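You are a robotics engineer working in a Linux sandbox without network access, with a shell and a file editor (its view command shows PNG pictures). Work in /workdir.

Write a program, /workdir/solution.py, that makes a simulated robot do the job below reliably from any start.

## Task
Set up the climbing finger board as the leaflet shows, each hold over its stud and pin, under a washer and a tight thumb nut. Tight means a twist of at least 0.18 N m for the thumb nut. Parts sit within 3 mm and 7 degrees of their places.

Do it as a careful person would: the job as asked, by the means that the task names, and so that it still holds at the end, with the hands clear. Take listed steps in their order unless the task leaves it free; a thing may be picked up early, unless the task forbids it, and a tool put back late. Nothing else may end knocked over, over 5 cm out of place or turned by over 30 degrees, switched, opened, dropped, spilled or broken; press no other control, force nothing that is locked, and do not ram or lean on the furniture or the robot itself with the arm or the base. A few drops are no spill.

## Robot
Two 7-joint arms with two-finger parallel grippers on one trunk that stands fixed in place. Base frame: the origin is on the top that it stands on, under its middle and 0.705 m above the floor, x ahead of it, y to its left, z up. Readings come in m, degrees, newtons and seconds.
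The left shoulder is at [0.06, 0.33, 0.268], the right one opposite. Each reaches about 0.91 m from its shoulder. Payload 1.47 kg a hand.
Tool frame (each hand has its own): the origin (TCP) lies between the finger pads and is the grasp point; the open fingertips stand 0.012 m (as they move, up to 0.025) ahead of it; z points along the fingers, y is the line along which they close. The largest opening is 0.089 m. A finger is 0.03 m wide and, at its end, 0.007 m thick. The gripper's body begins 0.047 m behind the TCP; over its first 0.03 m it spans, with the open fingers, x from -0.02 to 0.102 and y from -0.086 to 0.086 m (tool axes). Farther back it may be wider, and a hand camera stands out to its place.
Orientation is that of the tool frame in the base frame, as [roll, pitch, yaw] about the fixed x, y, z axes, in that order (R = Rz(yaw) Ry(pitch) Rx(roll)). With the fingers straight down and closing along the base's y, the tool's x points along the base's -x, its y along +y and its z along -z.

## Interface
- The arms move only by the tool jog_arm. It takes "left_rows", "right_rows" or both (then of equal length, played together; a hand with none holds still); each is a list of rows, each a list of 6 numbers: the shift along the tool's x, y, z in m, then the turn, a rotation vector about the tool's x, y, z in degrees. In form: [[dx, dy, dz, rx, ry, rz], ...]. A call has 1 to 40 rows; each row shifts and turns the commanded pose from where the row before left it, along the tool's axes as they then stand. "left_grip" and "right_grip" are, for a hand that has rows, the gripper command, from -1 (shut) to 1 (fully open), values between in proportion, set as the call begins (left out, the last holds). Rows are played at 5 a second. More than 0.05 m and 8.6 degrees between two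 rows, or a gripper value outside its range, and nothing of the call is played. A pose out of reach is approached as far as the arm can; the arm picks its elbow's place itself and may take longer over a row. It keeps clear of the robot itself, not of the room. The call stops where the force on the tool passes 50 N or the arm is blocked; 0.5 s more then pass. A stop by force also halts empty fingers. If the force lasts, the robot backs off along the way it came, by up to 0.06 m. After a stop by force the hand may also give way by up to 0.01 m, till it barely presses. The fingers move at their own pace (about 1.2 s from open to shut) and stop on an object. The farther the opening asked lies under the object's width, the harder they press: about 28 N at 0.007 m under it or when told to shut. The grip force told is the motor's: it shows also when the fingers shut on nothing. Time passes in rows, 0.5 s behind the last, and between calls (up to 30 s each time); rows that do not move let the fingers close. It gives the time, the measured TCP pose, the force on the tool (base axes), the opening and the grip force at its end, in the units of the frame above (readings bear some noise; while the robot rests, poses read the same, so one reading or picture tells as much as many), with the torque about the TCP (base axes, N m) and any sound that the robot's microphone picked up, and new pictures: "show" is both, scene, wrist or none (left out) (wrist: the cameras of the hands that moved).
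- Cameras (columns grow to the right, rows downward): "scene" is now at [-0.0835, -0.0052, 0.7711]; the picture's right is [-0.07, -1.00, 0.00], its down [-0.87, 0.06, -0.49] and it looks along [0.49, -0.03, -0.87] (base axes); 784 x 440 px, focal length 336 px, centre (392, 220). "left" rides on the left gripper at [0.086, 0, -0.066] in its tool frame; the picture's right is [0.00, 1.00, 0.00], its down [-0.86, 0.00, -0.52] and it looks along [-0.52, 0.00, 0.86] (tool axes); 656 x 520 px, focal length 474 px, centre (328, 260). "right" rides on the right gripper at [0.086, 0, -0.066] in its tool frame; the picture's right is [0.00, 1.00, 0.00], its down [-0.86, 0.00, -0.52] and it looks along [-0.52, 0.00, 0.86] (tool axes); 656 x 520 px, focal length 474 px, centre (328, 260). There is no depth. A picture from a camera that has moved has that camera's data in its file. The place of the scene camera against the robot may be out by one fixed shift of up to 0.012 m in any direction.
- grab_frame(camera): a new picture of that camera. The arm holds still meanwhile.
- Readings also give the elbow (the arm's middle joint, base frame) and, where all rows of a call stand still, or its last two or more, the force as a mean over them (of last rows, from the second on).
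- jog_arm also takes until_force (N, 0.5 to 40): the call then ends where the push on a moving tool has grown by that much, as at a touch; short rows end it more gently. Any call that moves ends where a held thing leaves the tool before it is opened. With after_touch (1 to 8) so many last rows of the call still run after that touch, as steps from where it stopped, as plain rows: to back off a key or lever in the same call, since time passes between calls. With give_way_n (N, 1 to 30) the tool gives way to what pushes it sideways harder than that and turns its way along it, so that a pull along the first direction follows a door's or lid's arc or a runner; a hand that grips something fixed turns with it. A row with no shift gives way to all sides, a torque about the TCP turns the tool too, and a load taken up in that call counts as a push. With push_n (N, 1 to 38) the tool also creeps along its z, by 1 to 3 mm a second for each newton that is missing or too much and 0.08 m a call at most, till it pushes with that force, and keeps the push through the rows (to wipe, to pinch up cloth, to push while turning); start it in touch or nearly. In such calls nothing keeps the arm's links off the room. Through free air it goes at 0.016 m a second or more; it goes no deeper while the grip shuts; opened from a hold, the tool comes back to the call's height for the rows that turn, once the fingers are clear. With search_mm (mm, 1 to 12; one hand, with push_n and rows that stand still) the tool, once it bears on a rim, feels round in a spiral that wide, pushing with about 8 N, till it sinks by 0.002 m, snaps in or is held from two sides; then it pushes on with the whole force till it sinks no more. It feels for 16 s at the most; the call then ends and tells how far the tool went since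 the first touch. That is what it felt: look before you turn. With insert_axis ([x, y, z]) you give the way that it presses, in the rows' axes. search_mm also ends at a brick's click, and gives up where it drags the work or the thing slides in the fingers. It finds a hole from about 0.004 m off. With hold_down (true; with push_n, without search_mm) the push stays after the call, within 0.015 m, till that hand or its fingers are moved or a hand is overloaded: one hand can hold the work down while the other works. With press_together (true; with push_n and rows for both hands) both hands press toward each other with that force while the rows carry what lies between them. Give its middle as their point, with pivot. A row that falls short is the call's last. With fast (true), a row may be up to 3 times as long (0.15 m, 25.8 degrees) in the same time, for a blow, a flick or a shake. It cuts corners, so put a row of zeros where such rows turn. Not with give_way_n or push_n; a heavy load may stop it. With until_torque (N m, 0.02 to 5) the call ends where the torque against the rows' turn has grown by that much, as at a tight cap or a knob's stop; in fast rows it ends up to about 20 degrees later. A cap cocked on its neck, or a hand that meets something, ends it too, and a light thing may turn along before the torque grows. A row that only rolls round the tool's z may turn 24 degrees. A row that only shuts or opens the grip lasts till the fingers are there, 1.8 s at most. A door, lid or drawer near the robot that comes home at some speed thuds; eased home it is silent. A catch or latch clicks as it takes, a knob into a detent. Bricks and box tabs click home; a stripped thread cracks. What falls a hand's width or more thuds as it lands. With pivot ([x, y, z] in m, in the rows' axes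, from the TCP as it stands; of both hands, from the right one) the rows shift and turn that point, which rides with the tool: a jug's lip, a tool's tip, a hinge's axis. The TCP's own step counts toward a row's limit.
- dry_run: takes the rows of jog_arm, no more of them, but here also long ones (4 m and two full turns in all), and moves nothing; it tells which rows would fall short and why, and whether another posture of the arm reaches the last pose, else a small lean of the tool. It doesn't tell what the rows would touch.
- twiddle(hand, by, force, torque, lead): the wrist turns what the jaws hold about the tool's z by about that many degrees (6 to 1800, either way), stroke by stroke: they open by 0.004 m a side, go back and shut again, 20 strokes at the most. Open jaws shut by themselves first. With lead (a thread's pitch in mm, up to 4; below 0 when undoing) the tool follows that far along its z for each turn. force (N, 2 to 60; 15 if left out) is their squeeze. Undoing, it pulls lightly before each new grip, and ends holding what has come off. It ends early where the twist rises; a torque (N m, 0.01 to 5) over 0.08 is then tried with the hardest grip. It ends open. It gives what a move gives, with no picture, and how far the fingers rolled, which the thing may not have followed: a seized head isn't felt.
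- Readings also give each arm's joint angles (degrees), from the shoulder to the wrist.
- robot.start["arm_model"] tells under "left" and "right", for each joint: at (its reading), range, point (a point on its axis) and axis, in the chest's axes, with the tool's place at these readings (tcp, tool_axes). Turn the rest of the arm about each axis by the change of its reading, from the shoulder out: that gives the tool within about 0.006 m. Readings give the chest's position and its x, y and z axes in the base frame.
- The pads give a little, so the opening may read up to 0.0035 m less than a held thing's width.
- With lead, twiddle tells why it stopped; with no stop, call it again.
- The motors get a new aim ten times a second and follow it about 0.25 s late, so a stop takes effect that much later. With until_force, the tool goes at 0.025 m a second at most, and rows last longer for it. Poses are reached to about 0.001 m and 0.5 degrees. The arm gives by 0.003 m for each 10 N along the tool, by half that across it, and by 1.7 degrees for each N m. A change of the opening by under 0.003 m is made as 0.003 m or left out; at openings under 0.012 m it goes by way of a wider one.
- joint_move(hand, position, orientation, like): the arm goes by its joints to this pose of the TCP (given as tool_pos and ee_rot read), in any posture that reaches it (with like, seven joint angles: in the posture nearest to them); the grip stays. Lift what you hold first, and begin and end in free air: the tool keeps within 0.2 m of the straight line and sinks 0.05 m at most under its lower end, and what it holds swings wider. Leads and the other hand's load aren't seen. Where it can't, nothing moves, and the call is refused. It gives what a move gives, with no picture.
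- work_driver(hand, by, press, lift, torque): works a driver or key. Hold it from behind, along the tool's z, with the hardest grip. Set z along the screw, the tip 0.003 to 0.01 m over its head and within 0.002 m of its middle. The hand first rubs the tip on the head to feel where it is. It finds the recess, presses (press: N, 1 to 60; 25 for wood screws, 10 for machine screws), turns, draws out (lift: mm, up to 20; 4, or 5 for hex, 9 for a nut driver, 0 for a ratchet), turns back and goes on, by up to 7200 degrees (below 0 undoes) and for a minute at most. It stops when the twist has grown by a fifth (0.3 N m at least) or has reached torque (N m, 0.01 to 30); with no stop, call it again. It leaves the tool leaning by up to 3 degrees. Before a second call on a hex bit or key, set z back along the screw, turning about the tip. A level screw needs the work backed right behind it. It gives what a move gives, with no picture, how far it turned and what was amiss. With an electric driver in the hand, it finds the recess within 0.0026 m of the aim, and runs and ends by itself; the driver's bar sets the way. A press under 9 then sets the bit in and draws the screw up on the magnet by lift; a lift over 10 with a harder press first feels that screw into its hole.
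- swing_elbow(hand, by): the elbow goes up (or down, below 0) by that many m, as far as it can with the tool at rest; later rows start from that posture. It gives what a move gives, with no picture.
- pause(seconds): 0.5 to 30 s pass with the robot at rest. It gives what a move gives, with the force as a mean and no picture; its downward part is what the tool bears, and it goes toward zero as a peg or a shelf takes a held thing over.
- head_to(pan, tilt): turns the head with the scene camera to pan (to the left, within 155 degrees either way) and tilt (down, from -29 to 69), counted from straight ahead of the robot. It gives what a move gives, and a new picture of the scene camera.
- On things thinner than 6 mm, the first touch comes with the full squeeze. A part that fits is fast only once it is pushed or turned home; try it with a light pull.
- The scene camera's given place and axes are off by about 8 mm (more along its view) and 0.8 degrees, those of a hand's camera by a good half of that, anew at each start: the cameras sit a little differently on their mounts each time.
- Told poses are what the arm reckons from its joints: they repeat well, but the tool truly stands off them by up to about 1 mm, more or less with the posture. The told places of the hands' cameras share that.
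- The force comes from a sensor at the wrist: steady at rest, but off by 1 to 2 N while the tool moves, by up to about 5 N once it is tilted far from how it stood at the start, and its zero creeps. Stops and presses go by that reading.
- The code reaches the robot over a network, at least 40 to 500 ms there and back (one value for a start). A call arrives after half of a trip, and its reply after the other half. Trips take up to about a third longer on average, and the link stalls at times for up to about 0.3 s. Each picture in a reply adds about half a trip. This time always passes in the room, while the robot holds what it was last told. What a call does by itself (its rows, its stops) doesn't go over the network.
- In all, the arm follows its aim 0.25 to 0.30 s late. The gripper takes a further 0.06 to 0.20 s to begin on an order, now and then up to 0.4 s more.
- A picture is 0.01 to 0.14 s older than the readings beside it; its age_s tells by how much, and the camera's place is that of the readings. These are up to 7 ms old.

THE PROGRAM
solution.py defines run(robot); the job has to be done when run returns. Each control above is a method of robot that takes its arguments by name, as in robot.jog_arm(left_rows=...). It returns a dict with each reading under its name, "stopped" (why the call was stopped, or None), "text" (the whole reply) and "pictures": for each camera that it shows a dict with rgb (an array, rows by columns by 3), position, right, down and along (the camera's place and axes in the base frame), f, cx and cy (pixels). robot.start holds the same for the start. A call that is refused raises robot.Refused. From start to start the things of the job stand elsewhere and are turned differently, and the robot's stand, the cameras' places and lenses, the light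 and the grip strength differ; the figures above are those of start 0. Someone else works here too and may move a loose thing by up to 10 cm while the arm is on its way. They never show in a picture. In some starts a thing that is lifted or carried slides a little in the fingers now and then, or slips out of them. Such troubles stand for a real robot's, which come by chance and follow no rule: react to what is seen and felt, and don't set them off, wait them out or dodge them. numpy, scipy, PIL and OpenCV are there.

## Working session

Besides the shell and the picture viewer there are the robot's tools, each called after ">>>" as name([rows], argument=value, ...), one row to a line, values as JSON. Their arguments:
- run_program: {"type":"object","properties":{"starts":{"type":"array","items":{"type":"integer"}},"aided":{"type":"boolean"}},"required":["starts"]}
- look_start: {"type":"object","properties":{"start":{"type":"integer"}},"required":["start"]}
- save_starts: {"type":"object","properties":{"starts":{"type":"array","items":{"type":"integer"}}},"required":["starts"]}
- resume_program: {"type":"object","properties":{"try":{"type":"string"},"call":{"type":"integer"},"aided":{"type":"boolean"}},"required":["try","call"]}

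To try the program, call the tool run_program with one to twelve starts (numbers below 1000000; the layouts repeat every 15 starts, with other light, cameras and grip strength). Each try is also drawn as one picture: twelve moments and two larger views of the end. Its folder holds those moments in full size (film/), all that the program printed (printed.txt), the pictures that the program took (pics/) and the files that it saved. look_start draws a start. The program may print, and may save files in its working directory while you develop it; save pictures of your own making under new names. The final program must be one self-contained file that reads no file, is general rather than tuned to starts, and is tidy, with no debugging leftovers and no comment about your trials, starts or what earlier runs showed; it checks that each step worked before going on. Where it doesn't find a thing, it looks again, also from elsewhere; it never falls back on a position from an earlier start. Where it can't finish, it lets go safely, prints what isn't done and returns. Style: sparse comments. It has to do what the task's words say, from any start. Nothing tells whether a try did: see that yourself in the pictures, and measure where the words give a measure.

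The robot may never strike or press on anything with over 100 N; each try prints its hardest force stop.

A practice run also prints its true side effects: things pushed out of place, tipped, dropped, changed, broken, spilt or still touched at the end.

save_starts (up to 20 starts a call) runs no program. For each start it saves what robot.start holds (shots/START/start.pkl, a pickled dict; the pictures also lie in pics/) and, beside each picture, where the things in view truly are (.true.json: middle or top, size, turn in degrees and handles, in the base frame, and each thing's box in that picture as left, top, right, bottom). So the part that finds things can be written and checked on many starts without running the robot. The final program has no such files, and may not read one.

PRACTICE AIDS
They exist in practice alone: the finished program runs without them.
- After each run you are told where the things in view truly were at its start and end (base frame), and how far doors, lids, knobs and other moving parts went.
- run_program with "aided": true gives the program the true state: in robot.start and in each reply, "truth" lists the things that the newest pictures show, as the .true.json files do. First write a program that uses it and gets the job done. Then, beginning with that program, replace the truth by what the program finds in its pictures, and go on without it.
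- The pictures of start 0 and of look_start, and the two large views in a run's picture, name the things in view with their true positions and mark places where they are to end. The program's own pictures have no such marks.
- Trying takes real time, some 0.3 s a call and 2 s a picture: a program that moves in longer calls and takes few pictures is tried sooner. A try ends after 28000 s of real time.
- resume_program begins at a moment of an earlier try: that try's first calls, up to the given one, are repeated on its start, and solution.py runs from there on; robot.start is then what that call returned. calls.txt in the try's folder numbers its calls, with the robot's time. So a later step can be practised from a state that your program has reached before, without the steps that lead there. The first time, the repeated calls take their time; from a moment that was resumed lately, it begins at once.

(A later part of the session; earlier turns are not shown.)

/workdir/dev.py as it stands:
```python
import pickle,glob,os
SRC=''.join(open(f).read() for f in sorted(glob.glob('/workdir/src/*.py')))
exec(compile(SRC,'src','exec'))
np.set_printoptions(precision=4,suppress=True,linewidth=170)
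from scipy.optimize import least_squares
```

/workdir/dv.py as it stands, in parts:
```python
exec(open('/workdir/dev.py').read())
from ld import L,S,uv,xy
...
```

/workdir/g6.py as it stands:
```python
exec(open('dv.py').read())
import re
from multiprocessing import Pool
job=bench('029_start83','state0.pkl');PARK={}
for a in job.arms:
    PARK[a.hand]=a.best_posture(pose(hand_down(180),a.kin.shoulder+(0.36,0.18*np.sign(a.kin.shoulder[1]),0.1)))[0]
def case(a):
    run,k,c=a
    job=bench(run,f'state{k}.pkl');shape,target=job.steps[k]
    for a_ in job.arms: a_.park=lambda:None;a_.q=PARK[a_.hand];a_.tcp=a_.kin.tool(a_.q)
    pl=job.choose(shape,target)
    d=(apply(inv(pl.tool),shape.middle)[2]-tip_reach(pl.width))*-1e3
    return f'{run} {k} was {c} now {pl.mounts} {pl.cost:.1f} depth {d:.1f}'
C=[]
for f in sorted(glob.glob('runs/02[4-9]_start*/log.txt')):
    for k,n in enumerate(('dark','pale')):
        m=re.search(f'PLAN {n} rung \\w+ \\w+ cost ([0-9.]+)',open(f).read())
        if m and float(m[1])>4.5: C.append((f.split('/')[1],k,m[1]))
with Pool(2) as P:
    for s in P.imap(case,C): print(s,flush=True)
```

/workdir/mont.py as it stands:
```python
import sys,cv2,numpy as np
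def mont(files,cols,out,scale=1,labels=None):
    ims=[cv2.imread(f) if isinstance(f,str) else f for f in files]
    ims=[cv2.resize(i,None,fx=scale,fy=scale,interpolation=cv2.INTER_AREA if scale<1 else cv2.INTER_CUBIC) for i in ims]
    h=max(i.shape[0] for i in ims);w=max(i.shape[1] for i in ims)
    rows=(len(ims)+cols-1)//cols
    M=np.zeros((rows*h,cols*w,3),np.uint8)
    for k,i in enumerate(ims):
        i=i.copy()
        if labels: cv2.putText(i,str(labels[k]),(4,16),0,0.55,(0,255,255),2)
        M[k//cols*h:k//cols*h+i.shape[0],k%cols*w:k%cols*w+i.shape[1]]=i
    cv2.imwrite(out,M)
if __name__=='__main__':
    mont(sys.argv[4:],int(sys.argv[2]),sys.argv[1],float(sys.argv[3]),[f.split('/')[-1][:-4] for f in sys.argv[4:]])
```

```bash
cd /workdir; cat src/d_view.py src/e0_fit.py src/e1_find.py | grep -v "#D$"
```

```text
# ---------------------------------------------------------------- pictures

CAMERA_TILT = 31.14
MOUNT = pose(turn(1, -CAMERA_TILT) @ turn(2, 90), (0.0863, 0, -0.0663))

# Middle and half width of the hue in degrees, then the range of the saturation.
COLOURS = {"red": (1, 11, 0.38, 1.2), "yellow": (49, 11, 0.45, 1.2), "green": (130, 32, 0.3, 1.2),
           "blue": (216, 18, 0.4, 1.2), "purple": (283, 38, 0.25, 1.2), "dark": (17, 14, 0.22, 0.55)}
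VIVID = set(COLOURS) - {"dark"}


def ramp(x, low, high):
    return np.clip((x - low) / (high - low), 0, 1)


def finger_bodies(opening):
    """The two fingers as convex pieces in the tool's frame."""
    tip, pad = tip_reach(opening) / MM, opening / 2 / MM
    pieces = [block((-16, 16), (pad, pad + 6), (tip - 38, tip)),
              block((-8, 8), (pad, pad + 12), (tip - 38, tip - 10)),
              np.vstack([block((-16, 16), (pad + 4, pad + 18), (tip - 38,)), block((-16, 16), (12, 28), (-75,))]),
              np.vstack([block((-9, 9), (pad + 4, pad + 18), (tip - 38,)),
                         block((-9, 9), (pad + 20, pad + 34), (tip - 61,))])]
    return pieces + [piece * [1, -1, 1] for piece in pieces]


class View:
    """One picture of a hand camera, placed by the tool's reading so that seeing and moving agree."""

    def __init__(self, picture, arm):
        self.rgb = np.ascontiguousarray(picture["rgb"][:, :, :3])
        self.f, self.centre = picture["f"], np.array([picture["cx"], picture["cy"]]) - 0.5
        self.arm, self.tool, self.opening = arm, arm.tcp, arm.opening
        self.smooth = cv2.GaussianBlur(self.rgb.astype(np.float32), (0, 0), 0.7)
        self.maps = {}
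        self.covered = None

    @property
    def camera(self):
        return self.tool @ self.arm.mount

    @property
    def eye(self):
        return self.camera[:3, 3]

    def project(self, points):
        p = apply(inv(self.camera), points)
        return self.centre + self.f * p[..., :2] / np.maximum(p[..., 2:], 0.005)

    def rays(self, pixels):
        flat = (np.asarray(pixels, float) - self.centre) / self.f
        return unit(np.concatenate([flat, np.ones_like(flat[..., :1])], -1) @ self.camera[:3, :3].T)

    def drop(self, pixels, z):
        """Where the pixels' rays meet the level z."""
        rays = self.rays(pixels)
        return self.eye + rays * (z - self.eye[2]) / np.minimum(rays[..., 2:], -0.05)

    def scale(self, point):
        """Pixels to the metre at a point."""
        return self.f / max(apply(inv(self.camera), point)[2], 0.03)

    def paint(self, bodies, T, grow=0):
        mask = np.zeros(self.rgb.shape[:2], np.uint8)
        for body in bodies:
            pixels = np.clip(self.project(apply(T, body)), -3000, 3000)
            cv2.fillConvexPoly(mask, cv2.convexHull(np.round(pixels * 8).astype(np.int32)), 1, shift=3)
        return cv2.dilate(mask, np.ones((2 * grow + 1,) * 2, np.uint8)) > 0

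    def cover(self, bodies=(), T=np.eye(4), grow=3):
        """Leaves out what the fingers and the given bodies hide."""
        if self.covered is None:
            self.covered = self.paint(finger_bodies(self.opening), self.tool, 6 if self.arm.calibrated else 45)
        if len(bodies):
            self.covered = self.covered | self.paint(bodies, T, grow)
        return self.covered

    def sample(self, image, pixels):
        grid = np.asarray(pixels, np.float32).reshape(len(pixels), -1, 2)
        values = cv2.remap(image, grid[..., 0], grid[..., 1], cv2.INTER_LINEAR, borderMode=cv2.BORDER_REPLICATE)
        return values.reshape(np.shape(pixels)[:-1] + image.shape[2:])

    def flattened(self, plane, low, high, step=MM):
        """The picture laid on the x-y plane of a frame between two corners, and which pixels of it were seen."""
        x, y = np.meshgrid(np.arange(low[0], high[0], step), np.arange(low[1], high[1], step))
        pixels = self.project(apply(plane, np.stack([x, y, 0 * x], -1)))
        return self.sample(self.smooth, pixels), self.shows(pixels)

    def shows(self, pixels, border=3):
        h, w = self.rgb.shape[:2]
        x, y = np.moveaxis(np.round(np.clip(pixels, -1, 9999)).astype(int), -1, 0)
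        inside = (x >= border) & (x < w - border) & (y >= border) & (y < h - border)
        return inside & ~self.cover()[np.clip(y, 0, h - 1), np.clip(x, 0, w - 1)]

    def sees(self, points, border=3):
        """Which points are in the picture and not behind the board."""
        seen = self.shows(self.project(points), border)
        if self.arm.calibrated:
            p, eye = (apply(inv(self.arm.room.board), each) for each in (points, self.eye))
            crossing = p + (eye - p) * (BOARD_TOP - p[..., 2:]) / (eye[2] - p[..., 2:])
            over = (np.abs(crossing[..., :2]) < BOARD.points[:, :2].max(0) + MM).all(-1)
            seen = seen & ~(over & (p[..., 2] < BOARD_TOP - 3 * MM))
        return seen

    def likeness(self, colour):
        """From 0 to 1, how much each pixel has that colour."""
        if colour not in self.maps:
            hue, saturation, _ = cv2.split(cv2.cvtColor(self.smooth / 255 * self.arm.balance, cv2.COLOR_RGB2HSV))
            value = self.smooth.max(2) / 255
            bright = np.percentile(value[::4, ::4], 70)
            if colour in COLOURS:
                middle, half, low, high = COLOURS[colour]
                if colour == "yellow":    # it pales toward lemon in glare and deepens toward orange in shade
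                    burnt = ramp(value, 0.95, 0.99)
                    middle, half, low = middle + 7 * burnt, half + 7 * ramp(saturation, 0.6, 0.72), low - 0.15 * burnt
                like = (ramp(np.abs(wrapped(hue - middle)), half + 3, half - 3) * ramp(value, 0.04, 0.08)
                        * ramp(saturation, low - 0.06, low + 0.06) * ramp(saturation, high + 0.06, high - 0.06))
            elif colour == "black":
                like = ramp(value / bright, 0.58, 0.4) * ramp((saturation - 0.25) * value, 0.05, 0.02)
            else:
                dim, full = (0.5, 0.85) if colour == "white" else (0.6, 1.0)
                like = ramp(value / bright, dim, full) * ramp(saturation, 0.3, 0.15)
            self.maps[colour] = like.astype(np.float32)
        return self.maps[colour]

    def find_edges(self, pixels, normals, reach, inside):
        """Offset along each normal to the likeliest edge, and how distinct that edge is."""
        steps = np.arange(-reach - 2, reach + 2.1, 0.5)
        lines = pixels[:, None] + normals[:, None] * steps[:, None]
        colours = self.sample(self.smooth, lines)
        slope = colours[:, 2:] - colours[:, :-2]
        light = ndimage.maximum_filter1d(colours.mean(2), 9, axis=1)[:, 1:-1] + 25
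        rise = np.maximum(slope.mean(2), 0) if inside in ("hole", "post") else np.sqrt((slope ** 2).mean(2))
        peak = (rise[:, 1:-1] >= rise[:, :-2]) & (rise[:, 1:-1] > rise[:, 2:])
        distinct = (rise / light)[:, 2:-2] * peak[:, 1:-1]
        if inside not in ("hole", "bore", "post", "any"):
            like = self.sample(self.likeness(inside), lines)
            floor = 0.05 if inside in VIVID else 0.25
            distinct = distinct * (floor + (1 - floor) * like[:, :-6] * (1 - 0.85 * like[:, 6:]))
        offsets = steps[3:-3]
        k = (np.sqrt(np.minimum(distinct, 0.3)) / (1 + (offsets / reach) ** 2)).argmax(1)
        i = np.arange(len(k))
        a, b, c = rise[i, k + 1], rise[i, k + 2], rise[i, k + 3]
        return offsets[k] + 0.25 * (a - c) / np.minimum(a - 2 * b + c, -1e-6), ramp(distinct[i, k], 0.012, 0.04)


# ---------------------------------------------------------------- fitting shapes to pictures

LOOSE = (20, 20, 20, 40, 40, 40)    # doubts about a pose: shifts in mm, then turns in degrees


@dataclass(eq=False)
class Fit:
    shape: Shape
    pose: np.ndarray
    score: float    # the share of the edges in view that were found where they belong
    seen: float    # the share of the edges that were in view
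    holes: float    # the score of the holes' rims alone

    @property
    def merit(self):
        return self.score + 0.5 * self.holes

    @property
    def convincing(self):
        return self.score > 0.55 and (self.shape.round or self.holes > 0.45)


def doubt_weights(doubts):
    return 1 / np.r_[np.array(doubts[:3]) * MM, np.radians(doubts[3:])]


def match_edges(shape, T, view, reach):
    """For each edge point in view: its place, the change of its pixel offset per metre, that offset, its weight,
    whether it is of a hole, and whether the part's colour ends near it."""
    camera = view.camera
    spacing = max(max(3, reach / 2) / view.scale(apply(T, shape.middle)), 0.6 * MM)
    groups = shape.edges(apply(inv(T), view.eye), spacing)
    found, total = [np.zeros((0, 10))], sum(len(group[0]) for group in groups)
    for inside in {group[2] for group in groups}:
        P = apply(T, np.vstack([group[0] for group in groups if group[2] == inside]))
        N = np.vstack([group[1] for group in groups if group[2] == inside]) @ T[:3, :3].T
        pixels, depth = view.project(P), (P - view.eye) @ camera[:3, 2]
        shown = view.sees(P) & (depth > 0.03)
        if shown.any():
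            P, N, pixels, across = P[shown], N[shown], pixels[shown], N[shown] @ camera[:3, :2]
            offset, weight = view.find_edges(pixels, unit(across), reach, inside)
            ends = np.zeros(len(P))
            if inside in VIVID:
                within, beyond = (view.sample(view.likeness(inside), pixels + unit(across) * k) for k in (-5, 2))
                ends = within * (1 - beyond)
            gain = N * (view.f / depth[shown] / np.linalg.norm(across, axis=1))[:, None]
            found.append(np.c_[P, gain, offset, weight, np.full(len(P), inside in ("hole", "bore")), ends])
    return np.vstack(found), total


def fit(shape, T, views, doubts=LOOSE, axes=np.eye(3), reaches=(10, 6, 4, 2.5, 2), calibrate=False):
    """Lays a shape's edges on those of the pictures. Each picture may be a little off its told place.

    With calibrate, the mount of the camera that took them is found as well.
    """
    first, arm = T, views[0].arm
    count = 14 + 3 * len(views)    # pose, mount, bloom of outlines and of holes, shifts of the pictures
    prior = np.diag(np.r_[doubt_weights(doubts), doubt_weights((5, 5, 5, 0.6, 0.6, 0.6)) * (1 if calibrate else 1e4),
                          1 / 0.55, 1 / 0.55, np.full(count - 14, 1 / (0.3 * MM if len(views) > 1 else 1e-6))])
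    prior[:6, :6] = prior[:6, :6] @ np.kron(np.eye(2), axes.T)
    for reach in reaches:
        centre = apply(T, shape.middle)
        J, matches, total = [], [], 0
        for k, view in enumerate(views):
            found, size = match_edges(shape, T, view, reach)
            P, gain = found[:, :3], found[:, 3:6]
            rows = np.zeros((len(found), count))
            rows[:, :6] = np.c_[gain, np.cross(P - centre, gain)]
            rows[:, 6:12] = -np.c_[gain @ view.tool[:3, :3], np.cross(P - view.eye, gain) @ view.tool[:3, :3]]
            rows[:, 12:14] = np.c_[1 - found[:, 8], found[:, 8]]
            rows[:, 14 + 3 * k:17 + 3 * k] = gain
            J.append(rows)
            matches.append(found)
            total += size if len(found) else 0
        J, (offset, weight, hole, ends) = np.vstack(J), np.vstack(matches)[:, 6:].T
        if len(J) < 12:
            return Fit(shape, T, 0.0, 0.0, 0.0)
        astray = np.r_[centre - apply(first, shape.middle), rotvec(T[:3, :3] @ first[:3, :3].T),
                       arm.mount[:3, 3] - MOUNT[:3, 3], rotvec(arm.mount[:3, :3] @ MOUNT[:3, :3].T),
                       np.zeros(count - 12)]
        astray[6:12] *= calibrate
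        x, stiffness = np.zeros(count), prior.T @ prior
        for width in np.array([4, 2, 1, 1]) * max(reach / 4, 0.6):
            w = weight / (1 + ((offset - J @ x) / width) ** 2) ** 2 / max(reach / 2, 1) ** 2
            x = np.linalg.solve(J.T @ (J * w[:, None]) + stiffness, J.T @ (w * offset) - stiffness @ astray)
        T = nudged(T @ pose(p=shape.middle), x[:6]) @ pose(p=-shape.middle)
        if calibrate:
            arm.mount = nudged(arm.mount, x[6:12])
    good = np.maximum(weight * ramp(np.abs(offset - J @ x), 1.4, 0.7), 0.6 * ends)
    return Fit(shape, T, good.mean(), len(good) / total, (good @ hole + 4 * good.mean()) / (hole.sum() + 4))


# ---------------------------------------------------------------- finding things

LEVELS = np.array([0, 9, 26]) * MM    # table, tray or mat, board


def from_above(view, z):
    """The picture laid on the level z at one pixel to the mm, which pixels were seen, and its corner."""
    h, w = view.rgb.shape[:2]
    corners = np.clip(view.drop([(0, 0), (w, 0), (0, h), (w, h)], z), view.eye - 0.4, view.eye + 0.4)
    low, high = corners.min(0), corners.max(0) + 0.02
    image, seen = view.flattened(flat_pose(0, 0, z), low, high)
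    return image, seen, np.r_[low[:2], z]


def peaks(response, seen, radius, least, corner):
    clear = cv2.erode(seen.astype(np.uint8), np.ones((2 * radius + 1,) * 2, np.uint8)) > 0
    y, x = np.nonzero((response == ndimage.maximum_filter(response, 2 * radius + 1)) & (response > least) & clear)
    order = np.argsort(-response[y, x])
    return (corner + np.c_[x, y, 0 * x] * MM)[order]


def kernel_grid(radius):
    x, y = np.meshgrid(*[np.arange(-radius, radius + 1)] * 2)
    return np.hypot(x, y), np.arctan2(y, x)


def dark_discs(view, z, radius):
    """Middles of the discs on the level z that are darker than all sides around them."""
    image, seen, corner = from_above(view, z)
    light = np.log(image.mean(2) + 15)
    r, angle = kernel_grid(int(1.25 * radius + 4))
    mean = lambda mask: cv2.filter2D(light, -1, mask / mask.sum())
    ring = (r > radius + 1) & (r < 1.25 * radius + 4)
    around = np.min([mean(ring & (np.cos(angle - a) > 0.6)) for a in np.arange(6) * np.pi / 3], 0)
    return peaks(around - mean(r < radius), seen, radius, 0.15, corner)


def washer_rings(view, z):
    """Middles of the places on the level z with round edges of a washer's two sizes."""
    image, seen, corner = from_above(view, z)
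    light = np.log(image.mean(2) + 15)
    gx, gy = (cv2.Sobel(light, -1, *order) / 8 for order in ((1, 0), (0, 1)))
    size = gx ** 2 + gy ** 2 + 0.015 ** 2
    r, angle = kernel_grid(14)
    roundness = []
    for radius in (11, 5):
        ring = np.exp(-((r - radius) / 1.2) ** 2)
        roundness.append((cv2.filter2D((gx ** 2 - gy ** 2) / size, -1, ring * np.cos(2 * angle))
                          + cv2.filter2D(2 * gx * gy / size, -1, ring * np.sin(2 * angle))) / ring.sum())
    return peaks(np.minimum(*roundness) + 0.3 * np.maximum(*roundness), seen, 8, 0.45, corner)


def pairs(points, apart, tolerance):
    """Middle and heading of each two points that lie so far apart."""
    return [((a + b) / 2, heading(b - a)) for i, a in enumerate(points) for b in points[:i]
            if abs(np.linalg.norm(b - a) - apart) < tolerance]


def best_fit(shape, guesses, views, **options):
    fits = [fit(shape, T, views, **options) for T in guesses]
    return max(fits, key=lambda f: f.merit, default=None)


def refit(shape, T, views, doubts=LOOSE, reaches=(4, 2.5, 2)):
    """Fits a loose part, and takes it to lie flat unless the pictures clearly say otherwise."""
    found = fit(shape, T, views, doubts, reaches=reaches)
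    axis, middle = found.pose[:3, 2], apply(found.pose, shape.middle)
    if angle_between(axis, UP) < 20:
        level = pose(swing(axis, UP) @ found.pose[:3, :3], middle) @ pose(p=-shape.middle)
        flat = fit(shape, level, views, (*doubts[:3], 0.02, 0.02, doubts[5]), reaches=(4, 2.5, 2))
        if flat.merit > found.merit - (0.15 if shape is WASHER else 0.05):
            return flat
    return found


def find_board(view):
    spots = dark_discs(view, BOARD_TOP, 13)[:30]
    holes = np.array(PEG_HOLES) * MM
    guesses = []
    for middle, yaw in pairs(spots, 80 * MM, 6 * MM):
        for way in (yaw, yaw + 180):
            T = flat_pose(*middle[:2], 0, way) @ flat_pose(*-holes[1], 0)
            miss, k = cKDTree(spots[:, :2]).query(apply(T, np.c_[holes, np.zeros(6)])[:, :2])
            if (miss < 7 * MM).sum() >= 5:
                guesses.append(rigid_fit(holes[miss < 7 * MM], spots[k[miss < 7 * MM]])[0])
    found = best_fit(BOARD, guesses, [view], doubts=(10, 10, 8, 1, 1, 3), reaches=(8, 5, 3, 2))
    return found.pose if found and found.holes > 0.6 and found.score > 0.5 else None


def find_panels(shape, views, board, allowed=lambda T: True, **options):
    """The likeliest places beside the board of a large shape whose level edges show as straight lines."""
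    corners = shape.points[shape.points[:, 2] == (shape.height if shape is not LEAFLET else shape.points[:, 2].min())]
    sides = [(a, b) for a in corners for b in corners if np.count_nonzero(a != b) == 1]
    face = shape.points[shape.points[:, 2] > 0][[0, 1, 3, 2, 0]]
    border = np.vstack([np.linspace(a, b, 14)[1:-1] for a, b in zip(face, face[1:])])
    guesses, nearness = [], []
    for view in views:
        canvas = np.ones(view.rgb.shape[:2], np.uint8)
        for channel in (0, 2):
            lines = cv2.createLineSegmentDetector().detect(np.ascontiguousarray(view.rgb[:, :, channel]))[0]
            for ends in [] if lines is None else lines.reshape(-1, 2, 2):
                p, q = view.drop(ends, corners[0, 2])
                if np.linalg.norm(ends[1] - ends[0]) > 25:
                    cv2.line(canvas, *map(tuple, np.round(ends).astype(int)), 0)
                if 0.04 < np.linalg.norm(q - p) < 0.45:
                    for start, end in ((p, q), (q, p)):
                        guesses += [flat_pose(*start[:2], 0, heading(end - start) - heading(b - a))
                                    @ flat_pose(*-a[:2], 0) for a, b in sides]
        nearness.append(ramp(cv2.distanceTransform(canvas, cv2.DIST_L2, 3), 8, 2).astype(np.float32))
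    if not guesses:
        return []
    guesses = np.array(guesses)
    points = np.einsum("nij,kj->nki", guesses[:, :3, :3], border) + guesses[:, None, :3, 3]
    hits, tries = 0, 8
    for view, near in zip(views, nearness):
        pixels = view.project(points)
        shown = view.shows(pixels)
        hits = hits + (view.sample(near, pixels) * shown).reshape(-1, 4, 12).sum(2)
        tries = tries + shown.reshape(-1, 4, 12).sum(2)
    beside = (np.abs(apply(inv(board), points)[..., :2]) > BOARD.points[:, :2].max(0) - 0.02).any(2).all(1)
    merit, middles, fits = np.sqrt(hits / tries).sum(1) * beside, points.mean(1), []
    merit *= [allowed(T) for T in guesses]
    for _ in range(6):
        k = merit.argmax()
        fits.append(fit(shape, guesses[k], views, **options))
        merit[np.linalg.norm(middles - middles[k], axis=1) < 0.015] = 0
    return fits


def resting_turns(shape):
    """Ways in which a part may lie."""
    yaws = np.arange(0, 360, 15)
    if shape is PEG:
        return [np.eye(3)] + [turn(2, yaw) @ turn(1, tilt) for tilt in (25, 50, 70, 90) for yaw in yaws]
    if shape is NUT:
        return ([turn(1, tilt) @ turn(2, spin) for tilt in (0, 180) for spin in (0, 15)]
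                + [turn(2, yaw) @ turn(1, tilt) for tilt in (20, 45, 90, 150) for yaw in yaws])
    rolls = (0, 90) if shape in RUNGS.values() else (0, 180)
    return [turn(2, yaw) @ turn(0, roll) for roll in rolls for yaw in yaws]


def colour_guesses(shape, view, pixel, views, count):
    """Poses at the pixel that put most of the part on its colour in all views, each unlike the others."""
    turns = np.array(resting_turns(shape))
    hull = shape.points[ConvexHull(shape.points).vertices] - shape.middle
    probes = hull[(hull / np.ptp(hull, axis=0) @ np.vstack([circle(1, 10) + UP * z for z in (-1, 1)]).T).argmax(0)]
    probes = np.einsum("nij,kj->nki", turns, np.vstack([0.92 * probes, 0.6 * probes[::2]]))
    heights = LEVELS[:, None] - (hull @ turns[:, 2].T).min(0)
    aside = np.vstack([np.zeros(3), circle(0.08 * shape.size, 5), circle(0.17 * shape.size, 7)])
    middles = view.drop(pixel, heights[..., None])[None] + aside[:, None, None]
    hits, tries = 0, 3
    for other in views:
        points = (middles[..., None, :] + probes).reshape(-1, probes.shape[1], 3)
        shown = other.sees(points)
        hits = hits + (other.sample(other.likeness(shape.colour), other.project(points)) * shown).sum(1)
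        tries = tries + shown.sum(1)
    merit = (hits / tries).reshape(-1, len(turns))
    middles, best, guesses = middles.reshape(-1, len(turns), 3), merit.max(0), []
    while len(guesses) < count and best.max() > max(0.45, merit.max() - 0.15):
        k = best.argmax()
        guesses.append(pose(turns[k], middles[merit[:, k].argmax(), k] - turns[k] @ shape.middle))
        alike = turns[:, :, 2] @ turns[k, :, 2] if shape.round else ((turns * turns[k]).sum((1, 2)) - 1) / 2
        best[(np.abs(alike) if shape is PEG else alike) > 0.8] = 0
    return guesses


def guesses_in(shape, view, views, known):
    """For each spot of the view that may be such a part and is not yet explained, the poses worth fitting."""
    def unexplained(point):
        pixel = view.project(point)
        return all(np.linalg.norm(view.project(apply(f.pose, shape.middle)) - pixel) > 0.012 * view.scale(point)
                   for f in known)

    if shape is WASHER:
        for point in filter(unexplained, washer_rings(view, 20 * MM)[:12]):
            yield [flat_pose(*view.drop(view.project(point), z + shape.height)[:2], z)
                   for z in np.r_[LEVELS, 16 * MM, 48 * MM]]
        return
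    if len(shape.holes) == 2:
        a, b = np.array(shape.holes)[:, 0] * MM
        for middle, yaw in pairs(dark_discs(view, 30 * MM, 4)[:40], b - a, 0.07 * (b - a) + MM):
            pixel = view.project(middle)
            if unexplained(middle) and view.sample(view.likeness(shape.colour), [pixel])[0] > 0.3:
                yield [flat_pose(*view.drop(pixel, z + shape.height)[:2], z, yaw + way) @ flat_pose(-(a + b) / 2, 0, 0)
                       for z in LEVELS for way in (0, 180)[:2 - shape.reversible]]
    mask = (view.likeness(shape.colour) > 0.5) & ~view.cover()
    for _ in range(2 if shape.round else 1):
        for f in known:
            mask &= ~view.paint(shape.bodies, f.pose, 4)
        blobs = cv2.morphologyEx(mask.astype(np.uint8), cv2.MORPH_OPEN, np.ones((5, 5), np.uint8))
        _, _, stats, pixels = cv2.connectedComponentsWithStats(blobs)
        before = len(known)
        for area, pixel in zip(stats[1:, cv2.CC_STAT_AREA], pixels[1:]):
            point = view.drop(pixel, 0.025)
            share = area / view.scale(point) ** 2 / (np.ptp(shape.points[:, :2], axis=0).prod())
            if 0.35 < share < (9 if shape is PEG else 2.5) and unexplained(point):
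                yield colour_guesses(shape, view, pixel, views, 2 if shape is PEG else 5)
        if len(known) == before:
            break


def find_parts(shape, views, others=()):
    """Fits, best first, of the parts of one kind that at least two views show, besides those at the other poses."""
    known = [Fit(shape, T, 9, 1, 1) for T in others]
    for view in views:
        for guesses in guesses_in(shape, view, views, known):
            if not guesses:
                continue
            middle = apply(guesses[0], shape.middle)
            showing = [v for v in views if v.shows(v.project(middle))]
            if len(showing) < 2:
                continue
            search = dict(doubts=(10, 10, 6, 15, 15, 20), reaches=(12, 8, 5, 3, 2))
            found = best_fit(shape, guesses, showing, **search)
            if not shape.reversible and found.score > 0.3 and found.merit < 1.3:
                turned = [found.pose @ shape.half_turn(axis) for axis in range(3)]
                found = best_fit(shape, [found.pose] + turned, showing, **search)
            upended = shape.reversible and found.pose[2, 2] < 0
            found = refit(shape, found.pose @ shape.half_turn(0) if upended else found.pose, showing)
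            middle = apply(found.pose, shape.middle)
            twins = [f for f in known if np.linalg.norm(apply(f.pose, shape.middle) - middle) < 0.015]
            if found.convincing and -6 * MM < apply(found.pose, shape.points)[:, 2].min() < 0.07:
                if all(found.merit > f.merit for f in twins):
                    known[:] = [f for f in known if f not in twins] + [found]
    return sorted(known[len(others):], key=lambda f: -f.merit)
```

```bash
cd /workdir; OMP_NUM_THREADS=1 timeout 280 python g6.py > o1.txt; mkdir -p old; sed "s#/workdir/src/#/workdir/src_bak10/#" dev.py > old/dev.py; sed "s#/workdir/dev.py#/workdir/old/dev.py#" dv.py > old/dv.py; sed "s#open('dv.py')#open('old/dv.py')#" g6.py > g7.py; OMP_NUM_THREADS=1 timeout 280 python g7.py > o2.txt; wc -l o1.txt o2.txt; diff o1.txt o2.txt && echo "same plans"; cmp final.py solution.py
```

```text
  17 o1.txt
  17 o2.txt
  34 total
same plans
```

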